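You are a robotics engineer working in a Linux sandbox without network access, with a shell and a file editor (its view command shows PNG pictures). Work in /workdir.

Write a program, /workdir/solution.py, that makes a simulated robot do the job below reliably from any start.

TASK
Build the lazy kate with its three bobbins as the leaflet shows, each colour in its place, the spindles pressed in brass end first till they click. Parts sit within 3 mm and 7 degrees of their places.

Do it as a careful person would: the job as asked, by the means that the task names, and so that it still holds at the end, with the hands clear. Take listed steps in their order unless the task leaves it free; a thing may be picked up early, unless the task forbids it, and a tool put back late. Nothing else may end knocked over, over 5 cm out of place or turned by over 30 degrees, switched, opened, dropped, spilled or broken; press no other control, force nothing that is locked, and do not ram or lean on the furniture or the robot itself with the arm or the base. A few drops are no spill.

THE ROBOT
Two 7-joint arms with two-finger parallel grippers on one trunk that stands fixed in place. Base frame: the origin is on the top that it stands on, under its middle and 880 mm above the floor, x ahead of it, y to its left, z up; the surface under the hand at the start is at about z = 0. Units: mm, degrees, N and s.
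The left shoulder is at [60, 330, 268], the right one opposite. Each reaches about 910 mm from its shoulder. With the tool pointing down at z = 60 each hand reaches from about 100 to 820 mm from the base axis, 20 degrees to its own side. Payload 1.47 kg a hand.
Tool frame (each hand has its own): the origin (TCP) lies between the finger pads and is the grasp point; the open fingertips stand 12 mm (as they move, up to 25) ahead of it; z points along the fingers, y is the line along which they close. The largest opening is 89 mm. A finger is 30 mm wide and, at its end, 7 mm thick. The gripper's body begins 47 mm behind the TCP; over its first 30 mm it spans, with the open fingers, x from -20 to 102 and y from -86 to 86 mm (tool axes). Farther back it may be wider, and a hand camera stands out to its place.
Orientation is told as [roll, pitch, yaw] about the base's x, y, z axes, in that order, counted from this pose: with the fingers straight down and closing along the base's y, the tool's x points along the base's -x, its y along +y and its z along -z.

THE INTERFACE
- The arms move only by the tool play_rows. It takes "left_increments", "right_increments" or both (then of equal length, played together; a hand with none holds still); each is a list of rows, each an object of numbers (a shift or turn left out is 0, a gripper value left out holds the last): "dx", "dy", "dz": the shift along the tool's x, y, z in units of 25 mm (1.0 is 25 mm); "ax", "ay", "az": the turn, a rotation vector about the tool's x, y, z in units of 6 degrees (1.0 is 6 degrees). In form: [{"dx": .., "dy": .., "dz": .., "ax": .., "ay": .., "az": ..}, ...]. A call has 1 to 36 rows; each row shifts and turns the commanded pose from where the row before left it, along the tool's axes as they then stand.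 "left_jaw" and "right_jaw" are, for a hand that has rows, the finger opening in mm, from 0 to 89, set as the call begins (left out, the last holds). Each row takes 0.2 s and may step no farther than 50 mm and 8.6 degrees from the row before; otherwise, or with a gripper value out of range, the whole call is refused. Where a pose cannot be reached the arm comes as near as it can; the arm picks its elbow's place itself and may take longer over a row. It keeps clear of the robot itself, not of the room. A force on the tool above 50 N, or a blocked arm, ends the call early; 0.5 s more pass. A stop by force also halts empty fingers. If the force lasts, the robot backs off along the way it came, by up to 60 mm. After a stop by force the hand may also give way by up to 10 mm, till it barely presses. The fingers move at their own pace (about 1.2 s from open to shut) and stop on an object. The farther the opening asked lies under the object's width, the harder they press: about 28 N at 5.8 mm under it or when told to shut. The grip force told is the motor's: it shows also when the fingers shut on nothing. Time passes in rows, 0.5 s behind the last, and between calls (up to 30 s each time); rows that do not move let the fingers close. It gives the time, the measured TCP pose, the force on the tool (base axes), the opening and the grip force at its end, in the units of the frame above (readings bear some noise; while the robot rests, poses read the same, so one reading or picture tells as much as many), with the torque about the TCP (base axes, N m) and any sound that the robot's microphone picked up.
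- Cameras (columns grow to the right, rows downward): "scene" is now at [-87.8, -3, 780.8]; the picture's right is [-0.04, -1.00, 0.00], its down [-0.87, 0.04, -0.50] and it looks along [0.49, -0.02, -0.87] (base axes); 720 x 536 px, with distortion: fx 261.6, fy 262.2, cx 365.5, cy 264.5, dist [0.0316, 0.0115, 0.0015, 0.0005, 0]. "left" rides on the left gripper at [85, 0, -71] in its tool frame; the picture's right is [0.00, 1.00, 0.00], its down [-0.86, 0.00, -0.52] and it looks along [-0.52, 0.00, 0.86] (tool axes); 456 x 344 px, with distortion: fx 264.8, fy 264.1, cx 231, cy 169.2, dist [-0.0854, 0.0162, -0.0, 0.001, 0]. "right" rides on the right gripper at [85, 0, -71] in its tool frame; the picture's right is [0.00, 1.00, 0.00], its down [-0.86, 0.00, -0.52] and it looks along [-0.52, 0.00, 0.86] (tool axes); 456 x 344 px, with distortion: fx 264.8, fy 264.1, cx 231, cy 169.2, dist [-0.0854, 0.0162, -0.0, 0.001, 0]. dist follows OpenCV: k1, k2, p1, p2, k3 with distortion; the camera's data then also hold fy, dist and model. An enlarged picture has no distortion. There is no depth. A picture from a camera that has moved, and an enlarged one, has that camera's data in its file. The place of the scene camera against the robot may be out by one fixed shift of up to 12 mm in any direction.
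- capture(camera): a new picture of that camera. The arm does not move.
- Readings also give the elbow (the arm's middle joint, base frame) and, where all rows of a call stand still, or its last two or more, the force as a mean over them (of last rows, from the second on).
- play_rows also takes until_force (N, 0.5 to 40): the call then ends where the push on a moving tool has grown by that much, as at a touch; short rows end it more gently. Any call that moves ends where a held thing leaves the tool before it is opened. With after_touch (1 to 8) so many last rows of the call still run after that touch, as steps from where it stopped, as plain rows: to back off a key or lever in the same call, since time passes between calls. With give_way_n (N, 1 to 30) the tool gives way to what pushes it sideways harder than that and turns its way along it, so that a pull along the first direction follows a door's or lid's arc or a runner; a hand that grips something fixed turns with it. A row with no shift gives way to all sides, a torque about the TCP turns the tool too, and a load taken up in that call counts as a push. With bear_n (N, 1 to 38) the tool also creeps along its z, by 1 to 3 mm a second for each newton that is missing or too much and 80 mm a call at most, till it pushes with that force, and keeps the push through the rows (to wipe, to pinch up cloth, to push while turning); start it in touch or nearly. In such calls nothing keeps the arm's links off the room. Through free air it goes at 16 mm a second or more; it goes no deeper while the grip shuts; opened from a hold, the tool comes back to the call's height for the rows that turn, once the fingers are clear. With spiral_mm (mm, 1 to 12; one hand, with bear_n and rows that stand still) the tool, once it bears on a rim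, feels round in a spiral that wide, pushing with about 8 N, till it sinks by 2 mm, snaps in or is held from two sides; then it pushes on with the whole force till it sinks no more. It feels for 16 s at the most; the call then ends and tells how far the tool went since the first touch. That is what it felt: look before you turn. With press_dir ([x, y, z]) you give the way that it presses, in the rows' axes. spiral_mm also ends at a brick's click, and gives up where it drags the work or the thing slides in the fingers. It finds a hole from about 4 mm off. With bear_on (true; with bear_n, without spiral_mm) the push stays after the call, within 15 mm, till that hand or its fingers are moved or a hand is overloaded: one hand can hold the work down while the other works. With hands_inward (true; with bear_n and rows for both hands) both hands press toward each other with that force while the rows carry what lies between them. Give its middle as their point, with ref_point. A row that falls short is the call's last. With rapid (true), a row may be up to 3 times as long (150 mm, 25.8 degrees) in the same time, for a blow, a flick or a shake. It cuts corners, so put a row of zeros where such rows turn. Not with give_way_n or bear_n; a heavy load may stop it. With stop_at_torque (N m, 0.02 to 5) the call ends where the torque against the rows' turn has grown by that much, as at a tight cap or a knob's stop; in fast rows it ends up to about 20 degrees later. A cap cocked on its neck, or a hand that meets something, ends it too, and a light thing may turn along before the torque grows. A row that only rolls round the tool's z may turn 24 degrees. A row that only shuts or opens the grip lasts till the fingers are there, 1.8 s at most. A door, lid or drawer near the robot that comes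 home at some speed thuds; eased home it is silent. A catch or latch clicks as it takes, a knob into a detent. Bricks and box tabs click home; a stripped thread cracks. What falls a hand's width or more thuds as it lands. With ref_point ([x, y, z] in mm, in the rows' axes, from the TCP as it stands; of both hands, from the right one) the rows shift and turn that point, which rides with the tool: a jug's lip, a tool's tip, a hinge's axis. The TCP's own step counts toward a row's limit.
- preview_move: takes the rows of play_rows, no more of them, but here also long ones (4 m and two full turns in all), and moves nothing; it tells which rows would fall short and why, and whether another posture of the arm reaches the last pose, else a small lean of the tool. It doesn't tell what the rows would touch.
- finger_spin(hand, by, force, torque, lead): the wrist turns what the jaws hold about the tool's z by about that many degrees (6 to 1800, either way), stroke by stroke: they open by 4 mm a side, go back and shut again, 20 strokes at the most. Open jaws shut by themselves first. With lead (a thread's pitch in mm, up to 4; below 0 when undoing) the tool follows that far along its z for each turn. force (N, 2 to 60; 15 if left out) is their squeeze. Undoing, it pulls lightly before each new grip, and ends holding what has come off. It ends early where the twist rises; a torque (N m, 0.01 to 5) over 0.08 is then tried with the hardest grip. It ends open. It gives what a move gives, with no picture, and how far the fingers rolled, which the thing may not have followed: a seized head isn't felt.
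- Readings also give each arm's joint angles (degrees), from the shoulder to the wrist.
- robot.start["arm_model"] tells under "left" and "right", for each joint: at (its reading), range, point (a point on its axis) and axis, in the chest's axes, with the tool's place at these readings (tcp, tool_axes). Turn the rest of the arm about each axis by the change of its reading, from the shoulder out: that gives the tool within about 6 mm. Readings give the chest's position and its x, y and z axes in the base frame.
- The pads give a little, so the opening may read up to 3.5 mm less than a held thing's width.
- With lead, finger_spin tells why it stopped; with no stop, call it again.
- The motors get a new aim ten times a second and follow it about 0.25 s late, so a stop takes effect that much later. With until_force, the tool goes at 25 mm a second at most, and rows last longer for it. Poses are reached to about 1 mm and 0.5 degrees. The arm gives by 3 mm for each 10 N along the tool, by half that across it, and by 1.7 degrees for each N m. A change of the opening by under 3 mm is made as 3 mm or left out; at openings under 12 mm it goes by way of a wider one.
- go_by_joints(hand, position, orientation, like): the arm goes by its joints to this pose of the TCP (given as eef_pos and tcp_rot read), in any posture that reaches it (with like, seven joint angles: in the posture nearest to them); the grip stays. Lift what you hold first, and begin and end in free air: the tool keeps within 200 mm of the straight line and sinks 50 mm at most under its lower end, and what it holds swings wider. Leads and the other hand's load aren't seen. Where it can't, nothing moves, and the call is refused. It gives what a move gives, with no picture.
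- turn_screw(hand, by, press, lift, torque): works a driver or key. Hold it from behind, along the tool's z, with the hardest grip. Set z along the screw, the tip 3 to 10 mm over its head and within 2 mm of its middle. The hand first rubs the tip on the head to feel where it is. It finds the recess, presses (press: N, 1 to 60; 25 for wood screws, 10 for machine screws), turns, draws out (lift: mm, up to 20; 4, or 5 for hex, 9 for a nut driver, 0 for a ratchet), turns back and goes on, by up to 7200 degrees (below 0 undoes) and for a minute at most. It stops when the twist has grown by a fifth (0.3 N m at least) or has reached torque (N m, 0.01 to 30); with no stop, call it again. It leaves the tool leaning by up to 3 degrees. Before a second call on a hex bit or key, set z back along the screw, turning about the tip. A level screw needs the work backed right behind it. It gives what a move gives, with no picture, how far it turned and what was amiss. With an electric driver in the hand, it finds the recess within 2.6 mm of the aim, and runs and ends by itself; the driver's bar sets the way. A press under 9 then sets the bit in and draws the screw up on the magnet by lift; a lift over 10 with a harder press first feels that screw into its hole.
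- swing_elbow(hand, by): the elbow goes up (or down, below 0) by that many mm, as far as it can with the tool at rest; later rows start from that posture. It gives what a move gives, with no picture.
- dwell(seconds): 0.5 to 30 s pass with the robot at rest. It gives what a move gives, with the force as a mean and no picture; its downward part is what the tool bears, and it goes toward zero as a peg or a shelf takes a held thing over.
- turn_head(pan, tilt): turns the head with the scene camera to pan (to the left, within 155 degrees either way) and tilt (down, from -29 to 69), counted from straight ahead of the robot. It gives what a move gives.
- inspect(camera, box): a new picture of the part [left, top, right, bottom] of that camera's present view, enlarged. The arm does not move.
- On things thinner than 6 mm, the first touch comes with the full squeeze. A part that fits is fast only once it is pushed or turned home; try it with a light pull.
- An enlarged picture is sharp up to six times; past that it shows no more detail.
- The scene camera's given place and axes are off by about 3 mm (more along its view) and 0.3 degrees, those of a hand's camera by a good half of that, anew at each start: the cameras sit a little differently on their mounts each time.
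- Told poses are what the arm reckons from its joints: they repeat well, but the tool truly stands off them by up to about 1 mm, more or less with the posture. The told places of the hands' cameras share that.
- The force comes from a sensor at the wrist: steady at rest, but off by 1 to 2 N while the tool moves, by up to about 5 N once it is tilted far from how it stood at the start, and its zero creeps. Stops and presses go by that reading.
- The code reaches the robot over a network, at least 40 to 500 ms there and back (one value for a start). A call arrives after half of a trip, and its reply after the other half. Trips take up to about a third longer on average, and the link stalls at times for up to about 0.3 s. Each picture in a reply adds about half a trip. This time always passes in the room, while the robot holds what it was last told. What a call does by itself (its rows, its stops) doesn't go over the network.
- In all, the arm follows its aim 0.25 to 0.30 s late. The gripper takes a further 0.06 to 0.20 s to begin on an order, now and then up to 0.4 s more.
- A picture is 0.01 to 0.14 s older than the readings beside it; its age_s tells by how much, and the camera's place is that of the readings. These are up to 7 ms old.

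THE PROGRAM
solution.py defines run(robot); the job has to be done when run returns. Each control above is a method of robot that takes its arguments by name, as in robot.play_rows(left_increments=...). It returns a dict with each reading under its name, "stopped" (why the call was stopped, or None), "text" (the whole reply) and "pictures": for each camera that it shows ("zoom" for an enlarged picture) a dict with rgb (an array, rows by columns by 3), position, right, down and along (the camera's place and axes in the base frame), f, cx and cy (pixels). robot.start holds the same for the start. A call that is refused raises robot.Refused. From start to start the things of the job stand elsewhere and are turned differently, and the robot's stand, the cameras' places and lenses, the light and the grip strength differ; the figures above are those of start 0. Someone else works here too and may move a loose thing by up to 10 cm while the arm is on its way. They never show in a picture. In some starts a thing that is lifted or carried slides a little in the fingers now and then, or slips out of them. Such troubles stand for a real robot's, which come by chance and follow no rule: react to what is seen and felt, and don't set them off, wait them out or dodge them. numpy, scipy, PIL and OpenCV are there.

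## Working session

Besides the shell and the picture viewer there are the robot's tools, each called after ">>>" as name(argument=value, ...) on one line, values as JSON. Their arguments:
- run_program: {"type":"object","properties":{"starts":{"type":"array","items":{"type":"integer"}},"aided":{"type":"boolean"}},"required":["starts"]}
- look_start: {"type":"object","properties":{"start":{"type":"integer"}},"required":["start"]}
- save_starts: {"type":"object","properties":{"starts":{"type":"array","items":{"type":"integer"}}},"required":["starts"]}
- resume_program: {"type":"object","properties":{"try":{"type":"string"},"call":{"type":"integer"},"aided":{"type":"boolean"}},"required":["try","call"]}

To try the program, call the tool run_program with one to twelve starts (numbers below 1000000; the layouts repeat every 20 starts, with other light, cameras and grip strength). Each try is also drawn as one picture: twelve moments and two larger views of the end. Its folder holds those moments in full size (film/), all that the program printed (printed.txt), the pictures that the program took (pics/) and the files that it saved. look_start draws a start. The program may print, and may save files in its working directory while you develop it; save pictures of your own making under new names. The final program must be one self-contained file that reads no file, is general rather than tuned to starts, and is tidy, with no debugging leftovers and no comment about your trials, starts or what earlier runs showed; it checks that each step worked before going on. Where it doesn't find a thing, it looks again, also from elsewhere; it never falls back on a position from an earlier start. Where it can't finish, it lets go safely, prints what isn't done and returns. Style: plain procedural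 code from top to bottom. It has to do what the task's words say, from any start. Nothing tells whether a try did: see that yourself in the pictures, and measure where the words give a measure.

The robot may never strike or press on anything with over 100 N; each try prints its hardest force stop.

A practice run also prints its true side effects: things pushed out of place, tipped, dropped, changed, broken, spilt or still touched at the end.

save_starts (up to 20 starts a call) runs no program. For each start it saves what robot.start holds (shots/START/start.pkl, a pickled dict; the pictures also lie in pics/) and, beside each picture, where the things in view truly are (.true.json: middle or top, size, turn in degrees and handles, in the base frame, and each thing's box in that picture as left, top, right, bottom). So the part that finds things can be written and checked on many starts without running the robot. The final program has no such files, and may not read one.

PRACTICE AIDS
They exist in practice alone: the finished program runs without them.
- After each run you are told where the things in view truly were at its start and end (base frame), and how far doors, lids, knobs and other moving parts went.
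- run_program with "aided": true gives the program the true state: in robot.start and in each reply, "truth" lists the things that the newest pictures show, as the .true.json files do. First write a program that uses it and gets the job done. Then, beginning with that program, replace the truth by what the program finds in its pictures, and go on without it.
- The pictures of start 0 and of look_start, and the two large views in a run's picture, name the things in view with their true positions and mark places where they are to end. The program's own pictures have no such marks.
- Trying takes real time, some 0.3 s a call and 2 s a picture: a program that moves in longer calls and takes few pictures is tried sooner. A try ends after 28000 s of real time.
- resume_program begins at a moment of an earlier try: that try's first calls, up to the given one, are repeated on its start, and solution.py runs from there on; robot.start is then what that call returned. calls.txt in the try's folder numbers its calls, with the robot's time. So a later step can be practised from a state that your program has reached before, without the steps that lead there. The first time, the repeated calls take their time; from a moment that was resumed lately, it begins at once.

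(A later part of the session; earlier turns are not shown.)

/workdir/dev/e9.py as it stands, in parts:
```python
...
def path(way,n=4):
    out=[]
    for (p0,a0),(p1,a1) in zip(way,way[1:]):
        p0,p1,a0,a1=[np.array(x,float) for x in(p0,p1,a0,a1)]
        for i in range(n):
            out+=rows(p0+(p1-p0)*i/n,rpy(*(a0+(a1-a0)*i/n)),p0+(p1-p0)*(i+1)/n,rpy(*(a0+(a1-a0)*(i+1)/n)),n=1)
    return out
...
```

>>> run_program(starts=[341,342,345,346,348,352,355,358,361,365,368,378], aided=true)

```text
start 341: the program ran to its end; ended at 1439 s after 869 calls; force stops 0; side effects: none; picture: runs/030_start341/film.png
truly, at the start (base frame, mm): felt brake pad middle [365.0, 65.0, 16.0], turned -90.0 degrees; bobbin pulley middle [355.0, 243.0, 20.0], turned -90.0 degrees; bobbin core middle [417.0, 226.0, 52.0], turned 31.0 degrees; bobbin end disc middle [341.0, -454.0, 18.0], turned 85.0 degrees; spindle knob middle [274.0, 281.0, 26.0], turned -138.0 degrees; felt brake pad middle [285.0, 173.0, 16.0], turned 110.0 degrees; bobbin pulley middle [404.0, 363.0, 20.0], turned -17.0 degrees; bobbin core middle [193.0, 145.0, 52.0], turned 153.0 degrees; bobbin end disc middle [381.0, -304.0, 18.0], turned 77.0 degrees; spindle knob middle [204.0, -238.0, 26.0], turned 31.0 degrees; felt brake pad middle [346.0, -52.0, 16.0], turned -70.0 degrees; bobbin pulley middle [355.0, 155.0, 20.0], turned -90.0 degrees; bobbin core middle [353.0, 22.0, 52.0], turned -81.0 degrees; bobbin end disc middle [355.0, -225.0, 18.0], turned -90.0 degrees; spindle knob middle [245.0, -392.0, 26.0], turned -18.0 degrees; top bar middle [435.0, -15.0, 17.0], turned -90.0 degrees
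truly, at the end (base frame, mm): felt brake pad middle [265.0, 51.0, 42.0], turned -60.0 degrees; bobbin pulley middle [264.0, 50.0, 54.0], turned -71.0 degrees; bobbin core middle [265.0, 50.0, 97.0], turned 31.0 degrees; bobbin end disc middle [264.0, 50.0, 137.0], turned 84.0 degrees; spindle knob middle [264.0, 50.0, 174.0], turned -140.0 degrees; bobbin pulley middle [265.0, -34.0, 54.0], turned -13.0 degrees; bobbin core middle [265.0, -34.0, 97.0], turned 162.0 degrees; bobbin end disc middle [265.0, -35.0, 137.0], turned -36.0 degrees; spindle knob middle [265.0, -34.0, 174.0], turned -32.0 degrees; felt brake pad middle [265.0, -34.0, 42.0], turned 81.0 degrees; bobbin pulley middle [265.0, -119.0, 54.0], turned -90.0 degrees; bobbin core middle [265.0, -120.0, 97.0], turned -81.0 degrees; bobbin end disc middle [265.0, -119.0, 137.0], turned -90.0 degrees; spindle knob middle [265.0, -120.0, 174.0], turned -93.0 degrees; top bar middle [265.0, -34.0, 155.0], turned -90.0 degrees; yarn guide post middle [145.0, -22.0, 7.0], turned 175.0 degrees
the disc slipped out of the fingers
the disc isn't in its place
the bar slipped out of the fingers
the bar isn't in its place
the knob slipped out of the fingers
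the knob isn't in its place
the fingers didn't get the knob
the fingers didn't get the knob
the fingers didn't get the knob
the fingers didn't get the knob
the fingers didn't get the knob
the fingers didn't get the knob
the fingers didn't get the knob
the fingers didn't get the knob
the knob has to be laid down for a better grip
the post slipped out of the fingers
the post isn't in its place
no hand finds room at the post and reaches it
there is no room to grip the post
no hand finds room at the post and reaches it
no hand finds room at the post and reaches it
no post is to be found
no hand finds room at the post and reaches it
there is no room to grip the post
the post isn't where it was
the post isn't where it was
no post is to be found
no hand finds room at the post and reaches it
Not built in: post

start 342: the program ran to its end; ended at 1801 s after 995 calls; force stops 0; side effects: none; picture: runs/030_start342/film.png
truly, at the start (base frame, mm): felt brake pad middle [210.0, 124.0, 16.0], turned -97.0 degrees; bobbin pulley middle [310.0, 246.0, 20.0], turned -89.0 degrees; bobbin core middle [431.0, 338.0, 52.0], turned 171.0 degrees; bobbin end disc middle [371.0, -419.0, 18.0], turned -136.0 degrees; spindle knob middle [360.0, 390.0, 26.0], turned -140.0 degrees; felt brake pad middle [363.0, -76.0, 16.0], turned -88.0 degrees; bobbin pulley middle [298.0, 363.0, 20.0], turned -174.0 degrees; bobbin core middle [381.0, 268.0, 52.0], turned -75.0 degrees; bobbin end disc middle [384.0, -295.0, 18.0], turned -93.0 degrees; spindle knob middle [420.0, 122.0, 26.0], turned 74.0 degrees; felt brake pad middle [337.0, -208.0, 16.0], turned 50.0 degrees; bobbin pulley middle [334.0, 149.0, 20.0], turned 162.0 degrees; bobbin core middle [234.0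, 173.0, 52.0], turned -46.0 degrees; bobbin end disc middle [282.0, -347.0, 18.0], turned -96.0 degrees; spindle knob middle [199.0, -237.0, 26.0], turned 56.0 degrees; top bar middle [435.0, -15.0, 17.0], turned -90.0 degrees
truly, at the end (base frame, mm): bobbin pulley middle [265.0, 50.0, 54.0], turned -45.0 degrees; bobbin core middle [265.0, 51.0, 97.0], turned 170.0 degrees; bobbin end disc middle [265.0, 51.0, 137.0], turned -175.0 degrees; spindle knob middle [265.0, -119.0, 174.0], turned -12.0 degrees; felt brake pad middle [265.0, -34.0, 42.0], turned -91.0 degrees; bobbin pulley middle [265.0, -35.0, 54.0], turned -172.0 degrees; bobbin core middle [265.0, -34.0, 97.0], turned -75.0 degrees; bobbin end disc middle [265.0, -34.0, 137.0], turned -143.0 degrees; spindle knob middle [265.0, 51.0, 174.0], turned 76.0 degrees; bobbin pulley middle [265.0, -120.0, 54.0], turned 164.0 degrees; bobbin core middle [265.0, -119.0, 97.0], turned -47.0 degrees; bobbin end disc middle [265.0, -119.0, 137.0], turned -98.0 degrees; spindle knob middle [265.0, -34.0, 174.0], turned -13.0 degrees; top bar middle [265.0, -34.0, 155.0], turned -90.0 degrees; yarn guide post middle [44.0, -36.0, 7.0], turned 146.0 degrees; steel spindle middle [265.0, 51.0, 100.0], turned -91.0 degrees
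the disc slipped out of the fingers
the bar slipped out of the fingers
the knob slipped out of the fingers
the knob isn't in its place
the fingers didn't get the knob
the knob has to be laid down for a better grip
the post slipped out of the fingers
the post isn't in its place
no post is to be found
no post is to be found
no post is to be found
no post is to be found
no post is to be found
no post is to be found
no post is to be found
no post is to be found

start 345: the program ran to its end; ended at 955 s after 576 calls; force stops 0; side effects: none; picture: runs/030_start345/film.png
truly, at the start (base frame, mm): felt brake pad middle [283.0, 221.0, 16.0], turned -97.0 degrees; bobbin pulley middle [355.0, 243.0, 20.0], turned -90.0 degrees; bobbin core middle [299.0, 401.0, 52.0], turned -98.0 degrees; bobbin end disc middle [299.0, -412.0, 18.0], turned 59.0 degrees; spindle knob middle [295.0, 348.0, 26.0], turned -46.0 degrees; felt brake pad middle [365.0, 0.0, 16.0], turned -90.0 degrees; bobbin pulley middle [424.0, 326.0, 20.0], turned -160.0 degrees; bobbin core middle [365.0, 51.0, 52.0], turned -3.0 degrees; bobbin end disc middle [288.0, -313.0, 18.0], turned 115.0 degrees; spindle knob middle [208.0, -197.0, 26.0], turned 158.0 degrees; felt brake pad middle [365.0, -65.0, 16.0], turned -90.0 degrees; bobbin pulley middle [347.0, 157.0, 20.0], turned -177.0 degrees; bobbin core middle [416.0, 247.0, 52.0], turned -44.0 degrees; bobbin end disc middle [355.0, -225.0, 18.0], turned -90.0 degrees; spindle knob middle [255.0, -215.0, 26.0], turned -57.0 degrees; top bar middle [435.0, -15.0, 17.0], turned -90.0 degrees
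truly, at the end (base frame, mm): bobbin pulley middle [265.0, 51.0, 54.0], turned -79.0 degrees; bobbin core middle [265.0, 50.0, 97.0], turned -97.0 degrees; bobbin end disc middle [265.0, 51.0, 137.0], turned 59.0 degrees; spindle knob middle [475.0, -11.0, 21.0], turned -144.0 degrees; felt brake pad middle [266.0, 51.0, 42.0], turned -85.0 degrees; bobbin pulley middle [265.0, -34.0, 54.0], turned -148.0 degrees; bobbin core middle [265.0, -34.0, 97.0], turned -149.0 degrees; bobbin end disc middle [265.0, -34.0, 137.0], turned 115.0 degrees; spindle knob middle [265.0, 51.0, 174.0], turned 168.0 degrees; felt brake pad middle [265.0, -34.0, 42.0], turned -86.0 degrees; bobbin pulley middle [265.0, -119.0, 54.0], turned -175.0 degrees; bobbin core middle [265.0, -120.0, 97.0], turned -44.0 degrees; bobbin end disc middle [265.0, -119.0, 137.0], turned -90.0 degrees; spindle knob middle [265.0, -34.0, 174.0], turned -67.0 degrees; top bar middle [265.0, -35.0, 155.0], turned -90.0 degrees; yarn guide post middle [435.0, -340.0, 74.0], turned -90.0 degrees
the core slipped out of the fingers
the bar slipped out of the fingers
the bar isn't in its place
the knob slipped out of the fingers
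the knob isn't in its place
no hand finds room at the knob and reaches it
there is no room to grip the knob
no hand finds room at the knob and reaches it
there is no room to grip the knob
no hand finds room at the knob and reaches it
there is no room to grip the knob
no hand finds room at the knob and reaches it
there is no room to grip the knob
no hand finds room at the knob and reaches it
there is no room to grip the knob
no hand finds room at the knob and reaches it
Not built in: knob, post

start 346: the program ran to its end; ended at 594 s after 346 calls; force stops 0; side effects: none; picture: runs/030_start346/film.png
truly, at the start (base frame, mm): felt brake pad middle [176.0, 241.0, 16.0], turned 170.0 degrees; bobbin pulley middle [355.0, 343.0, 20.0], turned -90.0 degrees; bobbin core middle [370.0, 400.0, 52.0], turned -176.0 degrees; bobbin end disc middle [329.0, -317.0, 18.0], turned 45.0 degrees; felt brake pad middle [365.0, 100.0, 16.0], turned -90.0 degrees; bobbin pulley middle [397.0, 478.0, 20.0], turned -165.0 degrees; bobbin core middle [283.0, 358.0, 52.0], turned -33.0 degrees; bobbin end disc middle [327.0, -192.0, 18.0], turned -30.0 degrees; spindle knob middle [338.0, -10.0, 26.0], turned -172.0 degrees; felt brake pad middle [365.0, 35.0, 16.0], turned -90.0 degrees; bobbin pulley middle [355.0, 255.0, 20.0], turned -90.0 degrees; bobbin core middle [263.0, 274.0, 52.0], turned 99.0 degrees; bobbin end disc middle [433.0, -338.0, 18.0], turned -91.0 degrees; spindle knob middle [202.0, -99.0, 26.0], turned -83.0 degrees; top bar middle [435.0, 85.0, 17.0], turned -90.0 degrees; yarn guide post middle [435.0, -240.0, 74.0], turned -90.0 degrees
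truly, at the end (base frame, mm): bobbin pulley middle [264.0, 151.0, 54.0], turned -150.0 degrees; bobbin core middle [264.0, 151.0, 97.0], turned 175.0 degrees; bobbin end disc middle [329.0, -317.0, 18.0], turned 45.0 degrees; spindle knob middle [276.0, 405.0, 26.0], turned -151.0 degrees; bobbin pulley middle [264.0, 66.0, 54.0], turned -141.0 degrees; bobbin core middle [264.0, 66.0, 97.0], turned -33.0 degrees; bobbin end disc middle [327.0, -192.0, 18.0], turned -30.0 degrees; spindle knob middle [409.0, -8.0, 23.0], turned -96.0 degrees; bobbin pulley middle [265.0, -19.0, 54.0], turned -89.0 degrees; bobbin core middle [327.0, -12.0, 22.0], turned 5.0 degrees; bobbin end disc middle [433.0, -338.0, 18.0], turned -91.0 degrees; spindle knob middle [202.0, -99.0, 26.0], turned -83.0 degrees; top bar middle [435.0, 85.0, 17.0], turned -90.0 degrees; yarn guide post middle [435.0, -240.0, 74.0], turned -90.0 degrees; steel spindle middle [264.0, 151.0, 100.0], turned -89.0 degrees; steel spindle middle [264.0, 66.0, 100.0], turned -90.0 degrees
the pulley slipped out of the fingers
the core slipped out of the fingers
the core isn't in its place
there is no room to grip the core
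there is no room to grip the core
there is no room to grip the core
there is no room to grip the core
there is no room to grip the core
there is no room to grip the core
there is no room to grip the core
there is no room to grip the core
there is no room to grip the core
there is no room to grip the core
there is no room to grip the core
Not built in: purple core, teal disc, orange disc, purple disc, bar, knob, knob, knob, post

start 348: the program ran to its end; ended at 1315 s after 746 calls; force stops 0; side effects: none; picture: runs/030_start348/film.png
truly, at the start (base frame, mm): felt brake pad middle [233.0, 131.0, 16.0], turned 9.0 degrees; bobbin pulley middle [269.0, 215.0, 20.0], turned -110.0 degrees; bobbin core middle [383.0, -58.0, 52.0], turned 127.0 degrees; bobbin end disc middle [337.0, -450.0, 18.0], turned 78.0 degrees; spindle knob middle [386.0, 220.0, 26.0], turned -28.0 degrees; felt brake pad middle [368.0, 83.0, 16.0], turned -15.0 degrees; bobbin pulley middle [343.0, 299.0, 20.0], turned 94.0 degrees; bobbin core middle [444.0, 281.0, 52.0], turned -142.0 degrees; bobbin end disc middle [288.0, -288.0, 18.0], turned -80.0 degrees; spindle knob middle [453.0, -155.0, 26.0], turned 9.0 degrees; felt brake pad middle [398.0, -279.0, 16.0], turned -95.0 degrees; bobbin pulley middle [355.0, 155.0, 20.0], turned -90.0 degrees; bobbin core middle [283.0, 340.0, 52.0], turned 67.0 degrees; bobbin end disc middle [376.0, -170.0, 18.0], turned 169.0 degrees; spindle knob middle [383.0, -364.0, 26.0], turned 11.0 degrees; top bar middle [435.0, -15.0, 17.0], turned -90.0 degrees
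truly, at the end (base frame, mm): bobbin pulley middle [265.0, 51.0, 54.0], turned -108.0 degrees; bobbin core middle [265.0, 51.0, 97.0], turned 127.0 degrees; bobbin end disc middle [265.0, 51.0, 137.0], turned 78.0 degrees; spindle knob middle [265.0, 51.0, 174.0], turned -21.0 degrees; felt brake pad middle [265.0, -34.0, 42.0], turned -13.0 degrees; bobbin pulley middle [265.0, -34.0, 54.0], turned 59.0 degrees; bobbin core middle [265.0, -34.0, 97.0], turned -142.0 degrees; bobbin end disc middle [265.0, -34.0, 137.0], turned -80.0 degrees; spindle knob middle [265.0, -34.0, 174.0], turned 59.0 degrees; felt brake pad middle [265.0, -119.0, 42.0], turned -148.0 degrees; bobbin pulley middle [265.0, -119.0, 54.0], turned -89.0 degrees; bobbin core middle [265.0, -119.0, 97.0], turned 67.0 degrees; bobbin end disc middle [265.0, -119.0, 137.0], turned 166.0 degrees; spindle knob middle [318.0, -377.0, 26.0], turned -137.0 degrees; top bar middle [265.0, -34.0, 155.0], turned -90.0 degrees; yarn guide post middle [435.0, -340.0, 74.0], turned -90.0 degrees
the disc slipped out of the fingers
the disc isn't in its place
the bar slipped out of the fingers
the knob slipped out of the fingers
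the knob isn't in its place
the knob has to be laid down for a better grip
the left hand didn't get the knob from the other
the left hand didn't get the knob from the other
the left hand didn't get the knob from the other
the left hand didn't get the knob from the other
the left hand didn't get the knob from the other
the left hand didn't get the knob from the other
the left hand didn't get the knob from the other
the left hand didn't get the knob from the other
the left hand didn't get the knob from the other
the left hand didn't get the knob from the other
Not built in: knob, post

start 352: the program ran to its end; ended at 1445 s after 852 calls; force stops 0; side effects: none; picture: runs/030_start352/film.png
truly, at the start (base frame, mm): felt brake pad middle [365.0, 15.0, 16.0], turned -90.0 degrees; bobbin pulley middle [398.0, 198.0, 20.0], turned 79.0 degrees; bobbin core middle [287.0, 322.0, 52.0], turned -81.0 degrees; bobbin end disc middle [290.0, -489.0, 18.0], turned -43.0 degrees; spindle knob middle [183.0, 82.0, 26.0], turned 103.0 degrees; felt brake pad middle [288.0, 166.0, 16.0], turned 105.0 degrees; bobbin pulley middle [383.0, 305.0, 20.0], turned 8.0 degrees; bobbin core middle [350.0, -171.0, 52.0], turned 172.0 degrees; bobbin end disc middle [209.0, -287.0, 18.0], turned -93.0 degrees; spindle knob middle [395.0, -190.0, 26.0], turned -11.0 degrees; felt brake pad middle [387.0, -40.0, 16.0], turned 48.0 degrees; bobbin pulley middle [385.0, 101.0, 20.0], turned -36.0 degrees; bobbin core middle [273.0, 265.0, 52.0], turned 167.0 degrees; bobbin end disc middle [341.0, -270.0, 18.0], turned -30.0 degrees; spindle knob middle [270.0, -299.0, 26.0], turned -113.0 degrees; top bar middle [435.0, -65.0, 17.0], turned -90.0 degrees
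truly, at the end (base frame, mm): felt brake pad middle [265.0, 0.0, 42.0], turned -87.0 degrees; bobbin pulley middle [265.0, 0.0, 54.0], turned 83.0 degrees; bobbin core middle [265.0, 0.0, 97.0], turned 175.0 degrees; bobbin end disc middle [265.0, 0.0, 137.0], turned -44.0 degrees; spindle knob middle [265.0, 0.0, 174.0], turned 131.0 degrees; felt brake pad middle [267.0, -170.0, 42.0], turned 134.0 degrees; bobbin pulley middle [266.0, -85.0, 54.0], turned 11.0 degrees; bobbin core middle [266.0, -85.0, 97.0], turned 173.0 degrees; bobbin end disc middle [266.0, -85.0, 137.0], turned -103.0 degrees; spindle knob middle [267.0, -170.0, 174.0], turned -40.0 degrees; felt brake pad middle [266.0, -85.0, 42.0], turned 14.0 degrees; bobbin pulley middle [267.0, -170.0, 54.0], turned -18.0 degrees; bobbin core middle [267.0, -169.0, 97.0], turned 168.0 degrees; bobbin end disc middle [267.0, -170.0, 137.0], turned -41.0 degrees; spindle knob middle [266.0, -85.0, 174.0], turned -131.0 degrees; top bar middle [266.0, -85.0, 155.0], turned -89.0 degrees
the fingers didn't get the pad
the pulley slipped out of the fingers
the core slipped out of the fingers
the core isn't in its place
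the core slipped out of the fingers
the core slipped out of the fingers
the bar slipped out of the fingers
the bar slipped out of the fingers
the bar isn't in its place
the knob has turned in the fingers
the knob slipped out of the fingers
the fingers didn't get the knob
the knob has swung in the fingers
the right hand doesn't reach the knob's place
the post slipped out of the fingers
the post isn't in its place
there is no room to grip the post
there is no room to grip the post
the post isn't where it was
there is no room to grip the post
there is no room to grip the post
the post isn't where it was
there is no room to grip the post
there is no room to grip the post
the post isn't where it was
there is no room to grip the post
there is no room to grip the post
Not built in: post

start 355: the program ran to its end; ended at 1297 s after 730 calls; force stops 0; side effects: none; picture: runs/030_start355/film.png
truly, at the start (base frame, mm): felt brake pad middle [389.0, 87.0, 16.0], turned -53.0 degrees; bobbin pulley middle [364.0, 218.0, 20.0], turned -145.0 degrees; bobbin core middle [408.0, 138.0, 52.0], turned -85.0 degrees; bobbin end disc middle [324.0, -405.0, 18.0], turned -114.0 degrees; spindle knob middle [536.0, 108.0, 11.0], turned 123.0 degrees; felt brake pad middle [202.0, 155.0, 16.0], turned -166.0 degrees; bobbin pulley middle [343.0, 368.0, 20.0], turned -171.0 degrees; bobbin core middle [250.0, 137.0, 52.0], turned -3.0 degrees; bobbin end disc middle [411.0, -401.0, 18.0], turned 82.0 degrees; spindle knob middle [197.0, -227.0, 26.0], turned 41.0 degrees; felt brake pad middle [326.0, -321.0, 16.0], turned 156.0 degrees; bobbin pulley middle [274.0, 244.0, 20.0], turned -4.0 degrees; bobbin core middle [412.0, 319.0, 52.0], turned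 -35.0 degrees; bobbin end disc middle [355.0, -225.0, 18.0], turned -90.0 degrees; spindle knob middle [297.0, -212.0, 26.0], turned 86.0 degrees; top bar middle [435.0, -15.0, 17.0], turned -90.0 degrees
truly, at the end (base frame, mm): felt brake pad middle [264.0, -34.0, 42.0], turned -67.0 degrees; bobbin pulley middle [265.0, 52.0, 54.0], turned -145.0 degrees; bobbin core middle [264.0, 52.0, 97.0], turned -13.0 degrees; bobbin end disc middle [264.0, 51.0, 137.0], turned -113.0 degrees; spindle knob middle [265.0, -119.0, 174.0], turned 94.0 degrees; bobbin pulley middle [265.0, -34.0, 54.0], turned 167.0 degrees; bobbin core middle [265.0, -34.0, 97.0], turned -3.0 degrees; bobbin end disc middle [265.0, -34.0, 137.0], turned 92.0 degrees; spindle knob middle [265.0, -34.0, 174.0], turned -32.0 degrees; bobbin pulley middle [265.0, -119.0, 54.0], turned 3.0 degrees; bobbin core middle [265.0, -118.0, 97.0], turned -36.0 degrees; bobbin end disc middle [265.0, -119.0, 137.0], turned -90.0 degrees; spindle knob middle [265.0, 51.0, 174.0], turned 55.0 degrees; top bar middle [264.0, -34.0, 155.0], turned -90.0 degrees; yarn guide post middle [241.0, -3.0, 58.0], turned -56.0 degrees; steel spindle middle [264.0, 51.0, 100.0], turned -90.0 degrees
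the fingers didn't get the pad
the core slipped out of the fingers
the core isn't in its place
the bar slipped out of the fingers
the bar isn't in its place
the left hand doesn't reach the knob's place
the knob slipped out of the fingers
the post slipped out of the fingers
the post isn't in its place
there is no room to grip the post
there is no room to grip the post
no post is to be found
there is no room to grip the post
there is no room to grip the post
no post is to be found
no hand finds room at the post and reaches it
there is no room to grip the post
no post is to be found
the post isn't where it was
no hand finds room at the post and reaches it
Not built in: post

start 358: the program ran to its end; ended at 1233 s after 753 calls; force stops 0; side effects: none; picture: runs/030_start358/film.png
truly, at the start (base frame, mm): felt brake pad middle [352.0, 132.0, 16.0], turned -48.0 degrees; bobbin pulley middle [226.0, 251.0, 20.0], turned 167.0 degrees; bobbin core middle [425.0, 450.0, 52.0], turned -148.0 degrees; bobbin end disc middle [372.0, -317.0, 18.0], turned 5.0 degrees; spindle knob middle [299.0, 293.0, 26.0], turned 106.0 degrees; felt brake pad middle [349.0, 66.0, 16.0], turned -173.0 degrees; bobbin pulley middle [305.0, 436.0, 20.0], turned -78.0 degrees; bobbin core middle [436.0, 406.0, 52.0], turned 171.0 degrees; bobbin end disc middle [355.0, -213.0, 18.0], turned -90.0 degrees; spindle knob middle [367.0, -69.0, 26.0], turned 144.0 degrees; felt brake pad middle [276.0, -204.0, 16.0], turned -86.0 degrees; bobbin pulley middle [388.0, 276.0, 20.0], turned -55.0 degrees; bobbin core middle [269.0, 341.0, 52.0], turned 39.0 degrees; bobbin end disc middle [341.0, -141.0, 18.0], turned 1.0 degrees; spindle knob middle [242.0,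 -138.0, 26.0], turned 158.0 degrees; top bar middle [435.0, 85.0, 17.0], turned -90.0 degrees
truly, at the end (base frame, mm): felt brake pad middle [264.0, 152.0, 42.0], turned 7.0 degrees; bobbin pulley middle [265.0, 152.0, 54.0], turned -162.0 degrees; bobbin core middle [265.0, 152.0, 97.0], turned -154.0 degrees; bobbin end disc middle [264.0, 152.0, 137.0], turned 37.0 degrees; spindle knob middle [265.0, 152.0, 174.0], turned 128.0 degrees; felt brake pad middle [265.0, 66.0, 42.0], turned 106.0 degrees; bobbin pulley middle [265.0, 67.0, 54.0], turned -59.0 degrees; bobbin core middle [265.0, 67.0, 97.0], turned 171.0 degrees; bobbin end disc middle [265.0, 67.0, 137.0], turned -90.0 degrees; spindle knob middle [265.0, 67.0, 174.0], turned 128.0 degrees; bobbin pulley middle [266.0, -19.0, 54.0], turned -74.0 degrees; bobbin core middle [266.0, -18.0, 97.0], turned 39.0 degrees; bobbin end disc middle [266.0, -18.0, 137.0], turned 1.0 degrees; spindle knob middle [265.0, -18.0, 174.0], turned -39.0 degrees; top bar middle [265.0, 66.0, 155.0], turned -90.0 degrees; yarn guide post middle [198.0, -10.0, 50.0], turned -91.0 degrees
the disc slipped out of the fingers
the disc isn't in its place
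the bar slipped out of the fingers
the bar isn't in its place
the bar has to be laid down for a better grip
the knob slipped out of the fingers
the knob isn't in its place
the fingers didn't get the knob
the knob has to be laid down for a better grip
the post slipped out of the fingers
the post isn't in its place
there is no room to grip the post
there is no room to grip the post
no post is to be found
there is no room to grip the post
there is no room to grip the post
no post is to be found
there is no room to grip the post
there is no room to grip the post
the post isn't where it was
there is no room to grip the post
there is no room to grip the post
Not built in: post

start 361: the program ran to its end; ended at 1144 s after 709 calls; force stops 0; side effects: none; picture: runs/030_start361/film.png
truly, at the start (base frame, mm): felt brake pad middle [365.0, 65.0, 16.0], turned -90.0 degrees; bobbin pulley middle [355.0, 243.0, 20.0], turned -90.0 degrees; bobbin core middle [417.0, 226.0, 52.0], turned 31.0 degrees; bobbin end disc middle [341.0, -454.0, 18.0], turned 85.0 degrees; spindle knob middle [274.0, 281.0, 26.0], turned -138.0 degrees; felt brake pad middle [285.0, 173.0, 16.0], turned 109.0 degrees; bobbin pulley middle [404.0, 363.0, 20.0], turned -17.0 degrees; bobbin core middle [193.0, 145.0, 52.0], turned 152.0 degrees; bobbin end disc middle [381.0, -304.0, 18.0], turned 77.0 degrees; spindle knob middle [204.0, -238.0, 26.0], turned 31.0 degrees; felt brake pad middle [346.0, -52.0, 16.0], turned -70.0 degrees; bobbin pulley middle [355.0, 155.0, 20.0], turned -90.0 degrees; bobbin core middle [353.0, 22.0, 52.0], turned -81.0 degrees; bobbin end disc middle [355.0, -225.0, 18.0], turned -90.0 degrees; spindle knob middle [245.0, -392.0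, 26.0], turned -18.0 degrees; top bar middle [435.0, -15.0, 17.0], turned -90.0 degrees
truly, at the end (base frame, mm): bobbin pulley middle [265.0, 51.0, 54.0], turned -60.0 degrees; bobbin core middle [264.0, 50.0, 97.0], turned 30.0 degrees; bobbin end disc middle [265.0, 51.0, 137.0], turned 85.0 degrees; spindle knob middle [259.0, -81.0, 174.0], turned -152.0 degrees; bobbin pulley middle [265.0, -34.0, 54.0], turned -10.0 degrees; bobbin core middle [265.0, -35.0, 97.0], turned -115.0 degrees; bobbin end disc middle [265.0, -34.0, 137.0], turned 17.0 degrees; spindle knob middle [265.0, 51.0, 174.0], turned -30.0 degrees; bobbin pulley middle [265.0, -119.0, 54.0], turned -91.0 degrees; bobbin core middle [265.0, -120.0, 97.0], turned -81.0 degrees; bobbin end disc middle [264.0, -119.0, 137.0], turned -90.0 degrees; spindle knob middle [265.0, -34.0, 174.0], turned -18.0 degrees; top bar middle [265.0, -35.0, 155.0], turned -90.0 degrees; yarn guide post middle [435.0, -340.0, 74.0], turned -90.0 degrees; steel spindle middle [265.0, 51.0, 100.0], turned -91.0 degrees; steel spindle middle [265.0, -119.0, 100.0], turned -90.0 degrees
the core slipped out of the fingers
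the bar slipped out of the fingers
the bar isn't in its place
the fingers didn't get the knob
the knob slipped out of the fingers
the knob isn't in its place
the knob isn't where it was
the knob isn't where it was
no knob is to be found
the knob isn't where it was
the knob isn't where it was
no knob is to be found
the knob isn't where it was
the knob isn't where it was
no knob is to be found
the knob isn't where it was
the knob isn't where it was
Not built in: knob, post

start 365: the program ran to its end; ended at 1133 s after 727 calls; force stops 0; side effects: none; picture: runs/030_start365/film.png
truly, at the start (base frame, mm): felt brake pad middle [283.0, 221.0, 16.0], turned -97.0 degrees; bobbin pulley middle [355.0, 243.0, 20.0], turned -90.0 degrees; bobbin core middle [299.0, 401.0, 52.0], turned -98.0 degrees; bobbin end disc middle [299.0, -412.0, 18.0], turned 59.0 degrees; spindle knob middle [295.0, 348.0, 26.0], turned -47.0 degrees; felt brake pad middle [365.0, 0.0, 16.0], turned -90.0 degrees; bobbin pulley middle [424.0, 326.0, 20.0], turned -160.0 degrees; bobbin core middle [365.0, 51.0, 52.0], turned -3.0 degrees; bobbin end disc middle [288.0, -313.0, 18.0], turned 115.0 degrees; spindle knob middle [208.0, -197.0, 26.0], turned 158.0 degrees; felt brake pad middle [365.0, -65.0, 16.0], turned -90.0 degrees; bobbin pulley middle [347.0, 157.0, 20.0], turned -177.0 degrees; bobbin core middle [416.0, 247.0, 52.0], turned -44.0 degrees; bobbin end disc middle [355.0, -225.0, 18.0], turned -90.0 degrees; spindle knob middle [255.0, -215.0, 26.0], turned -57.0 degrees; top bar middle [435.0, -15.0, 17.0], turned -90.0 degrees
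truly, at the end (base frame, mm): felt brake pad middle [265.0, -119.0, 42.0], turned -102.0 degrees; bobbin pulley middle [264.0, 51.0, 54.0], turned -85.0 degrees; bobbin core middle [264.0, 50.0, 97.0], turned -98.0 degrees; bobbin end disc middle [264.0, 50.0, 137.0], turned 77.0 degrees; spindle knob middle [265.0, -119.0, 174.0], turned -53.0 degrees; felt brake pad middle [264.0, 51.0, 42.0], turned -88.0 degrees; bobbin pulley middle [265.0, -34.0, 54.0], turned -138.0 degrees; bobbin core middle [264.0, -34.0, 97.0], turned -3.0 degrees; bobbin end disc middle [264.0, -34.0, 137.0], turned 115.0 degrees; spindle knob middle [264.0, 51.0, 174.0], turned -169.0 degrees; felt brake pad middle [265.0, -34.0, 42.0], turned -119.0 degrees; bobbin pulley middle [265.0, -119.0, 54.0], turned -176.0 degrees; bobbin core middle [265.0, -120.0, 97.0], turned -44.0 degrees; bobbin end disc middle [265.0, -120.0, 137.0], turned -90.0 degrees; spindle knob middle [264.0, -34.0, 174.0], turned -7.0 degrees; top bar middle [264.0, -35.0, 155.0], turned -89.0 degrees
the disc slipped out of the fingers
the bar slipped out of the fingers
the bar isn't in its place
the knob slipped out of the fingers
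the post slipped out of the fingers
the post isn't in its place
no hand finds room at the post and reaches it
no hand finds room at the post and reaches it
no post is to be found
no hand finds room at the post and reaches it
no hand finds room at the post and reaches it
no post is to be found
no hand finds room at the post and reaches it
no hand finds room at the post and reaches it
no post is to be found
the post isn't where it was
the post isn't where it was
Not built in: post

start 368: the program ran to its end; ended at 1130 s after 614 calls; force stops 0; side effects: none; picture: runs/030_start368/film.png
truly, at the start (base frame, mm): felt brake pad middle [233.0, 131.0, 16.0], turned 9.0 degrees; bobbin pulley middle [269.0, 215.0, 20.0], turned -110.0 degrees; bobbin core middle [383.0, -58.0, 52.0], turned 127.0 degrees; bobbin end disc middle [337.0, -450.0, 18.0], turned 78.0 degrees; spindle knob middle [386.0, 220.0, 26.0], turned -28.0 degrees; felt brake pad middle [368.0, 83.0, 16.0], turned -15.0 degrees; bobbin pulley middle [343.0, 299.0, 20.0], turned 94.0 degrees; bobbin core middle [444.0, 281.0, 52.0], turned -142.0 degrees; bobbin end disc middle [288.0, -288.0, 18.0], turned -80.0 degrees; spindle knob middle [453.0, -155.0, 26.0], turned 9.0 degrees; felt brake pad middle [398.0, -279.0, 16.0], turned -95.0 degrees; bobbin pulley middle [355.0, 155.0, 20.0], turned -90.0 degrees; bobbin core middle [283.0, 340.0, 52.0], turned 67.0 degrees; bobbin end disc middle [376.0, -170.0, 18.0], turned 169.0 degrees; spindle knob middle [383.0, -364.0, 26.0], turned 11.0 degrees; top bar middle [435.0, -15.0, 17.0], turned -90.0 degrees
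truly, at the end (base frame, mm): bobbin pulley middle [265.0, 51.0, 54.0], turned -99.0 degrees; bobbin core middle [265.0, 52.0, 97.0], turned 127.0 degrees; bobbin end disc middle [265.0, 51.0, 137.0], turned 78.0 degrees; spindle knob middle [265.0, 51.0, 174.0], turned -16.0 degrees; felt brake pad middle [265.0, -34.0, 42.0], turned -27.0 degrees; bobbin pulley middle [265.0, -34.0, 54.0], turned 64.0 degrees; bobbin core middle [266.0, -34.0, 97.0], turned -142.0 degrees; bobbin end disc middle [265.0, -34.0, 137.0], turned -29.0 degrees; spindle knob middle [265.0, -34.0, 174.0], turned 18.0 degrees; bobbin pulley middle [265.0, -119.0, 54.0], turned -84.0 degrees; bobbin core middle [265.0, -119.0, 97.0], turned 67.0 degrees; bobbin end disc middle [265.0, -119.0, 137.0], turned 160.0 degrees; spindle knob middle [265.0, -119.0, 174.0], turned -29.0 degrees; top bar middle [265.0, -34.0, 155.0], turned -90.0 degrees; yarn guide post middle [208.0, 18.0, 50.0], turned -86.0 degrees; bag sealer plug middle [393.0, -670.0, 85.0], turned -90.0 degrees
the fingers didn't get the pad
the disc slipped out of the fingers
the bar slipped out of the fingers
the knob slipped out of the fingers
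the post slipped out of the fingers
the post isn't in its place
there is no room to grip the post
there is no room to grip the post
the post isn't where it was
there is no room to grip the post
there is no room to grip the post
the post isn't where it was
there is no room to grip the post
there is no room to grip the post
no post is to be found
there is no room to grip the post
there is no room to grip the post
Not built in: post

start 378: the program ran to its end; ended at 872 s after 556 calls; force stops 0; side effects: none; picture: runs/030_start378/film.png
truly, at the start (base frame, mm): felt brake pad middle [352.0, 132.0, 16.0], turned -48.0 degrees; bobbin pulley middle [226.0, 251.0, 20.0], turned 167.0 degrees; bobbin core middle [425.0, 450.0, 52.0], turned -148.0 degrees; bobbin end disc middle [372.0, -317.0, 18.0], turned 5.0 degrees; spindle knob middle [299.0, 293.0, 26.0], turned 106.0 degrees; felt brake pad middle [349.0, 66.0, 16.0], turned -173.0 degrees; bobbin pulley middle [305.0, 436.0, 20.0], turned -77.0 degrees; bobbin core middle [436.0, 406.0, 52.0], turned 171.0 degrees; bobbin end disc middle [355.0, -213.0, 18.0], turned -90.0 degrees; spindle knob middle [367.0, -69.0, 26.0], turned 145.0 degrees; felt brake pad middle [276.0, -204.0, 16.0], turned -86.0 degrees; bobbin pulley middle [388.0, 276.0, 20.0], turned -55.0 degrees; bobbin core middle [269.0, 341.0, 52.0], turned 39.0 degrees; bobbin end disc middle [341.0, -141.0, 18.0], turned 1.0 degrees; spindle knob middle [242.0, -138.0, 26.0], turned 158.0 degrees; top bar middle [435.0, 85.0, 17.0], turned -90.0 degrees
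truly, at the end (base frame, mm): felt brake pad middle [265.0, 151.0, 42.0], turned 2.0 degrees; bobbin pulley middle [265.0, 151.0, 54.0], turned -161.0 degrees; bobbin core middle [265.0, 150.0, 97.0], turned -142.0 degrees; bobbin end disc middle [265.0, 151.0, 137.0], turned 12.0 degrees; spindle knob middle [265.0, 151.0, 174.0], turned 110.0 degrees; felt brake pad middle [265.0, 66.0, 42.0], turned 110.0 degrees; bobbin pulley middle [265.0, 66.0, 54.0], turned -60.0 degrees; bobbin core middle [264.0, 66.0, 97.0], turned 171.0 degrees; bobbin end disc middle [265.0, 66.0, 137.0], turned -90.0 degrees; spindle knob middle [323.0, 89.0, 23.0], turned 103.0 degrees; bobbin pulley middle [265.0, -19.0, 54.0], turned -84.0 degrees; bobbin core middle [265.0, -19.0, 97.0], turned 39.0 degrees; bobbin end disc middle [265.0, -19.0, 137.0], turned 1.0 degrees; spindle knob middle [265.0, 66.0, 174.0], turned 157.0 degrees; top bar middle [265.0, 66.0, 155.0], turned -90.0 degrees; yarn guide post middle [435.0, -240.0, 74.0], turned -90.0 degrees
the core slipped out of the fingers
the bar slipped out of the fingers
the knob slipped out of the fingers
the knob isn't in its place
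no hand finds room at the knob and reaches it
there is no room to grip the knob
no hand finds room at the knob and reaches it
there is no room to grip the knob
no hand finds room at the knob and reaches it
there is no room to grip the knob
no hand finds room at the knob and reaches it
there is no room to grip the knob
no hand finds room at the knob and reaches it
there is no room to grip the knob
no hand finds room at the knob and reaches it
there is no room to grip the knob
Not built in: knob, post
```

```bash
cd /workdir/runs; for s in 378 345; do echo == $s; grep -n -B16 -m1 "!! no hand finds room at the knob" 030_start$s/log.txt | cut -c1-240; done; echo == 348;  grep -n -B16 -m1 "!! the left hand didn't get the knob" 030_start348/log.txt | cut -c1-200
```

```text
== 378
479-check_grip[85] #460 (0.1s): knob  [265.4  65.  203.1] tilt 0.2 q=0.40 | err [ 0.4 -1.   0.1] true tilt 0 grip [ 0.2 -0.3 12.8] up [-0.1  0. ]
480-   #462 t=739.5 r n=1 p=[265.8  64.2 209.5] r=[-0.2, -0.1, -59.9] F=[0.1, 0.3, 0.6] w=23.7 
481-   #463 t=741.6 r n=7 g p=[266.2  65.  185.9] r=[-0.2, -0.1, -59.9] F=[-0.2, -0.2, 0.7] w=23.7 stopped in row 7 (right hand): the force on the tool changed by as muc
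482-check_grip[86] #463 (0.2s): knob  [265.8  65.  173.3] tilt 0.2 q=0.40 | err [ 0.8 -1.  -0.7] true tilt 0 grip [ 0.2 -0.3 12.6] up [-0.1  0. ]
483-   #465 t=743.2 r n=1 p=[266.2  65.  185.8] r=[-0.2, -0.1, -59.9] F=[-0.1, -0.1, 0.0] w=35.2 
484-   #466 t=744.6 r n=4 p=[266.3  64.9 227.9] r=[-0.1, 0.0, -59.9] F=[0.2, -0.1, 0.1] w=35.2 
485-seen_height[87] #466 (0.1s): 1.4374016309208741 knob  [265.1  65.1 173.5] tilt 0.0 q=0.00 | err [ 0.1 -0.9 -0.5] true tilt 0
486-=== JOB knob None [265.4 -19.8 173.5] t=744.6 wall=1909
487-   #468 t=746.5 r n=5 p=[265.7  64.9 294.9] r=[-0.1, 0.0, -59.9] F=[0.1, 0.0, -0.1] w=35.2 
488-   #469 t=749.3 go_by_joints 
489-   #471 t=754.3 l n=21 p=[380.1  -0.3 269.3] r=[-0.2, -0.1, 170.2] F=[-0.8, 0.4, 0.1] w=88.8 
490-search_with_hands[88] #467 (0.4s): None
491-first_in_reach[88] #472 (0.0s): left [334.7  87.4  41.5] lean,yaw [ 0. 20. -0.] 180 cost 21.0 open 40 rise None
492-   #474 t=757.5 l n=7 p=[334.1  87.4 122.9] r=[-0.2, -20.1, -180.0] F=[-0.9, 0.0, 0.3] w=40.5 
493-look_closely[88] #474 (0.6s): knob  [323.9  88.2  23.9] tilt 90.0 q=0.57 | err [ 0.9 -0.8  0.9] true tilt 89
494-first_in_reach[89] #476 (0.0s): None
495:!! no hand finds room at the knob and reaches it
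== 345
493-   #471 t=782.3 l n=1 p=[ 265.2 -120.1  244.9] r=[-0.1, -0.1, 59.9] F=[-0.3, -0.1, -0.2] w=0.0 
494-   #472 t=785.2 l n=11 g p=[ 265.2 -120.4  207.7] r=[-0.1, -0.1, 59.8] F=[0.0, 0.2, -0.1] w=0.0 
495-   #473 t=786.5 l n=3 p=[ 264.9 -119.8  244.9] r=[-0.2, -0.1, 59.8] F=[-0.2, 0.5, -0.4] w=0.0 
496-push_down[88] #470 (0.0s): None
497-seen_height[88] #473 (0.1s): None knob  [ 265.  -119.5  173.5] tilt 0.0 q=0.00 | err [ -0.  -85.5  -0.5] true tilt 0
498-!! the knob isn't in its place
499-   #475 t=788.2 l n=4 p=[ 264.6 -119.9  294.7] r=[-0.1, -0.1, 59.8] F=[-0.2, 0.5, -0.1] w=0.0 
500-   #476 t=791.2 go_by_joints 
501-survey[89] #476 (2.1s): base [244.9 -34.8  25. ] missing [('knob', None)] odd 
502-   #481 t=799.1 l n=21 p=[378.5  -0.5 270.1] r=[0.0, -0.3, 169.8] F=[-0.8, 0.0, -0.3] w=88.9 
503-search_with_hands[90] #479 (1.1s): None
504-first_in_reach[90] #482 (0.0s): left [463.6  -9.9  37.9] lean,yaw [ 0. -0.  0.] 0 cost -2.8 open 40 rise None
505-   #484 t=806.1 l n=22 p=[462.  -10.2 119.8] r=[0.2, 0.3, -0.3] F=[-0.2, 0.3, -0.1] w=39.6 
506-   #487 t=808.2 l n=3 p=[461.9  39.9 120.1] r=[0.0, 0.3, -0.3] F=[-0.2, 0.2, -0.3] w=39.6 
507-look_closely[90] #484 (0.8s): knob  [475.1 -10.8  18.6] tilt 7.3 q=0.43 | err [ 0.1  0.2 -2.4] true tilt 60
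508-first_in_reach[91] #488 (0.0s): None
509:!! no hand finds room at the knob and reaches it
== 348
510-   #490 t=771.1 r n=3 p=[ 332.8 -281.4  119.9] r=[-0.3, -0.1, -33.3] F=[0.2, -0.5, -0.6] w=40.7 
511-look_closely[89] #488 (0.7s): knob  [ 308.6 -323.6   25.7] tilt 143.6 q=0.74 | err [ 0.6 -0.6 -0.3] true tilt 145
512-first_in_reach[90] #491 (0.0s): right [ 307.8 -323.4   42.1] lean,yaw [11.  27.9 -0. ] -21 cost 16.0 open 40 rise None
513-   #493 t=774.2 r n=8 p=[ 307.7 -321.9  124.8] r=[-0.1, 30.1, -21.6] F=[-0.2, 0.3, -1.1] w=40.7 
514-   #494 t=775.0 r n=1 p=[ 307.6 -321.8  124.8] r=[-0.1, 30.0, -21.6] F=[0.0, 0.3, -0.9] w=40.7 
515-   #495 t=779.6 r n=20 g p=[ 307.  -322.5   42.2] r=[-0.1, 30.0, -21.6] F=[0.1, 0.1, -0.7] w=40.7 
516-   #496 t=781.5 r n=1 p=[ 307.  -322.5   42.2] r=[-0.1, 30.0, -21.6] F=[-0.2, 0.0, -0.5] w=22.7 
517-   #497 t=783.3 r n=6 p=[ 307.4 -322.2  125. ] r=[-0.1, 30.0, -21.6] F=[-0.1, -0.1, -1.2] w=22.7 
518-   #498 t=788.3 r n=22 p=[371.1 -11.2 341.5] r=[0.0, 84.9, -90.3] F=[0.8, 2.6, -1.3] w=22.7 
519-check_grip[90] #498 (0.0s): knob  [371.2   1.2 329.4] tilt 89.0 q=0.56 | err [ 0.2  0.2 -0.6] true tilt 90 grip [-11.    0.1  13.4] up [6.1 0. ]
520-   #500 t=791.3 l n=11 p=[371.5  72.9 329.5] r=[-88.9, -0.6, -0.1] F=[-0.9, -1.0, -0.9] w=43.2 
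521-   #501 t=793.9 l n=15 g p=[373.2  36.1 329.5] r=[-89.2, -0.6, 0.1] F=[-0.3, -0.5, -1.1] w=43.2 stopped in row 10 (left hand): the force on the tool changed by as muc
522-   #502 t=795.2 l n=1 p=[371.9  36.1 329.5] r=[-89.2, -0.6, -0.4] F=[-0.6, -0.9, -1.0] w=55.1 
523-   #503 t=797.2 l n=7 p=[372.4 146.2 331.3] r=[-89.2, -0.6, -0.3] F=[-0.9, -1.4, -0.9] w=55.1 
524-   #504 t=799.2 go_by_joints 
525-hand_over[91] #497 (0.1s): raised
526:!! the left hand didn't get the knob from the other
```

```bash
cd /workdir/runs; python3 - <<'E'
from PIL import Image, ImageDraw
import glob,os
S=[341,342,345,346,352,355,358,361,365,368,378,348]
im=Image.new('RGB',(4*400,3*300))
for k,s in enumerate(S):
    f=sorted(glob.glob(f'030_start{s}/pics/*_zoom.png'),key=lambda f:int(os.path.basename(f).split('_')[0]))
    a=Image.open(f[-1]).resize((400,300),Image.LANCZOS); ImageDraw.Draw(a).text((4,4),str(s),fill=(255,255,0)); im.paste(a,(k%4*400,k//4*300))
im.save('/workdir/m1.png')
E
```

```text
(no output)
```

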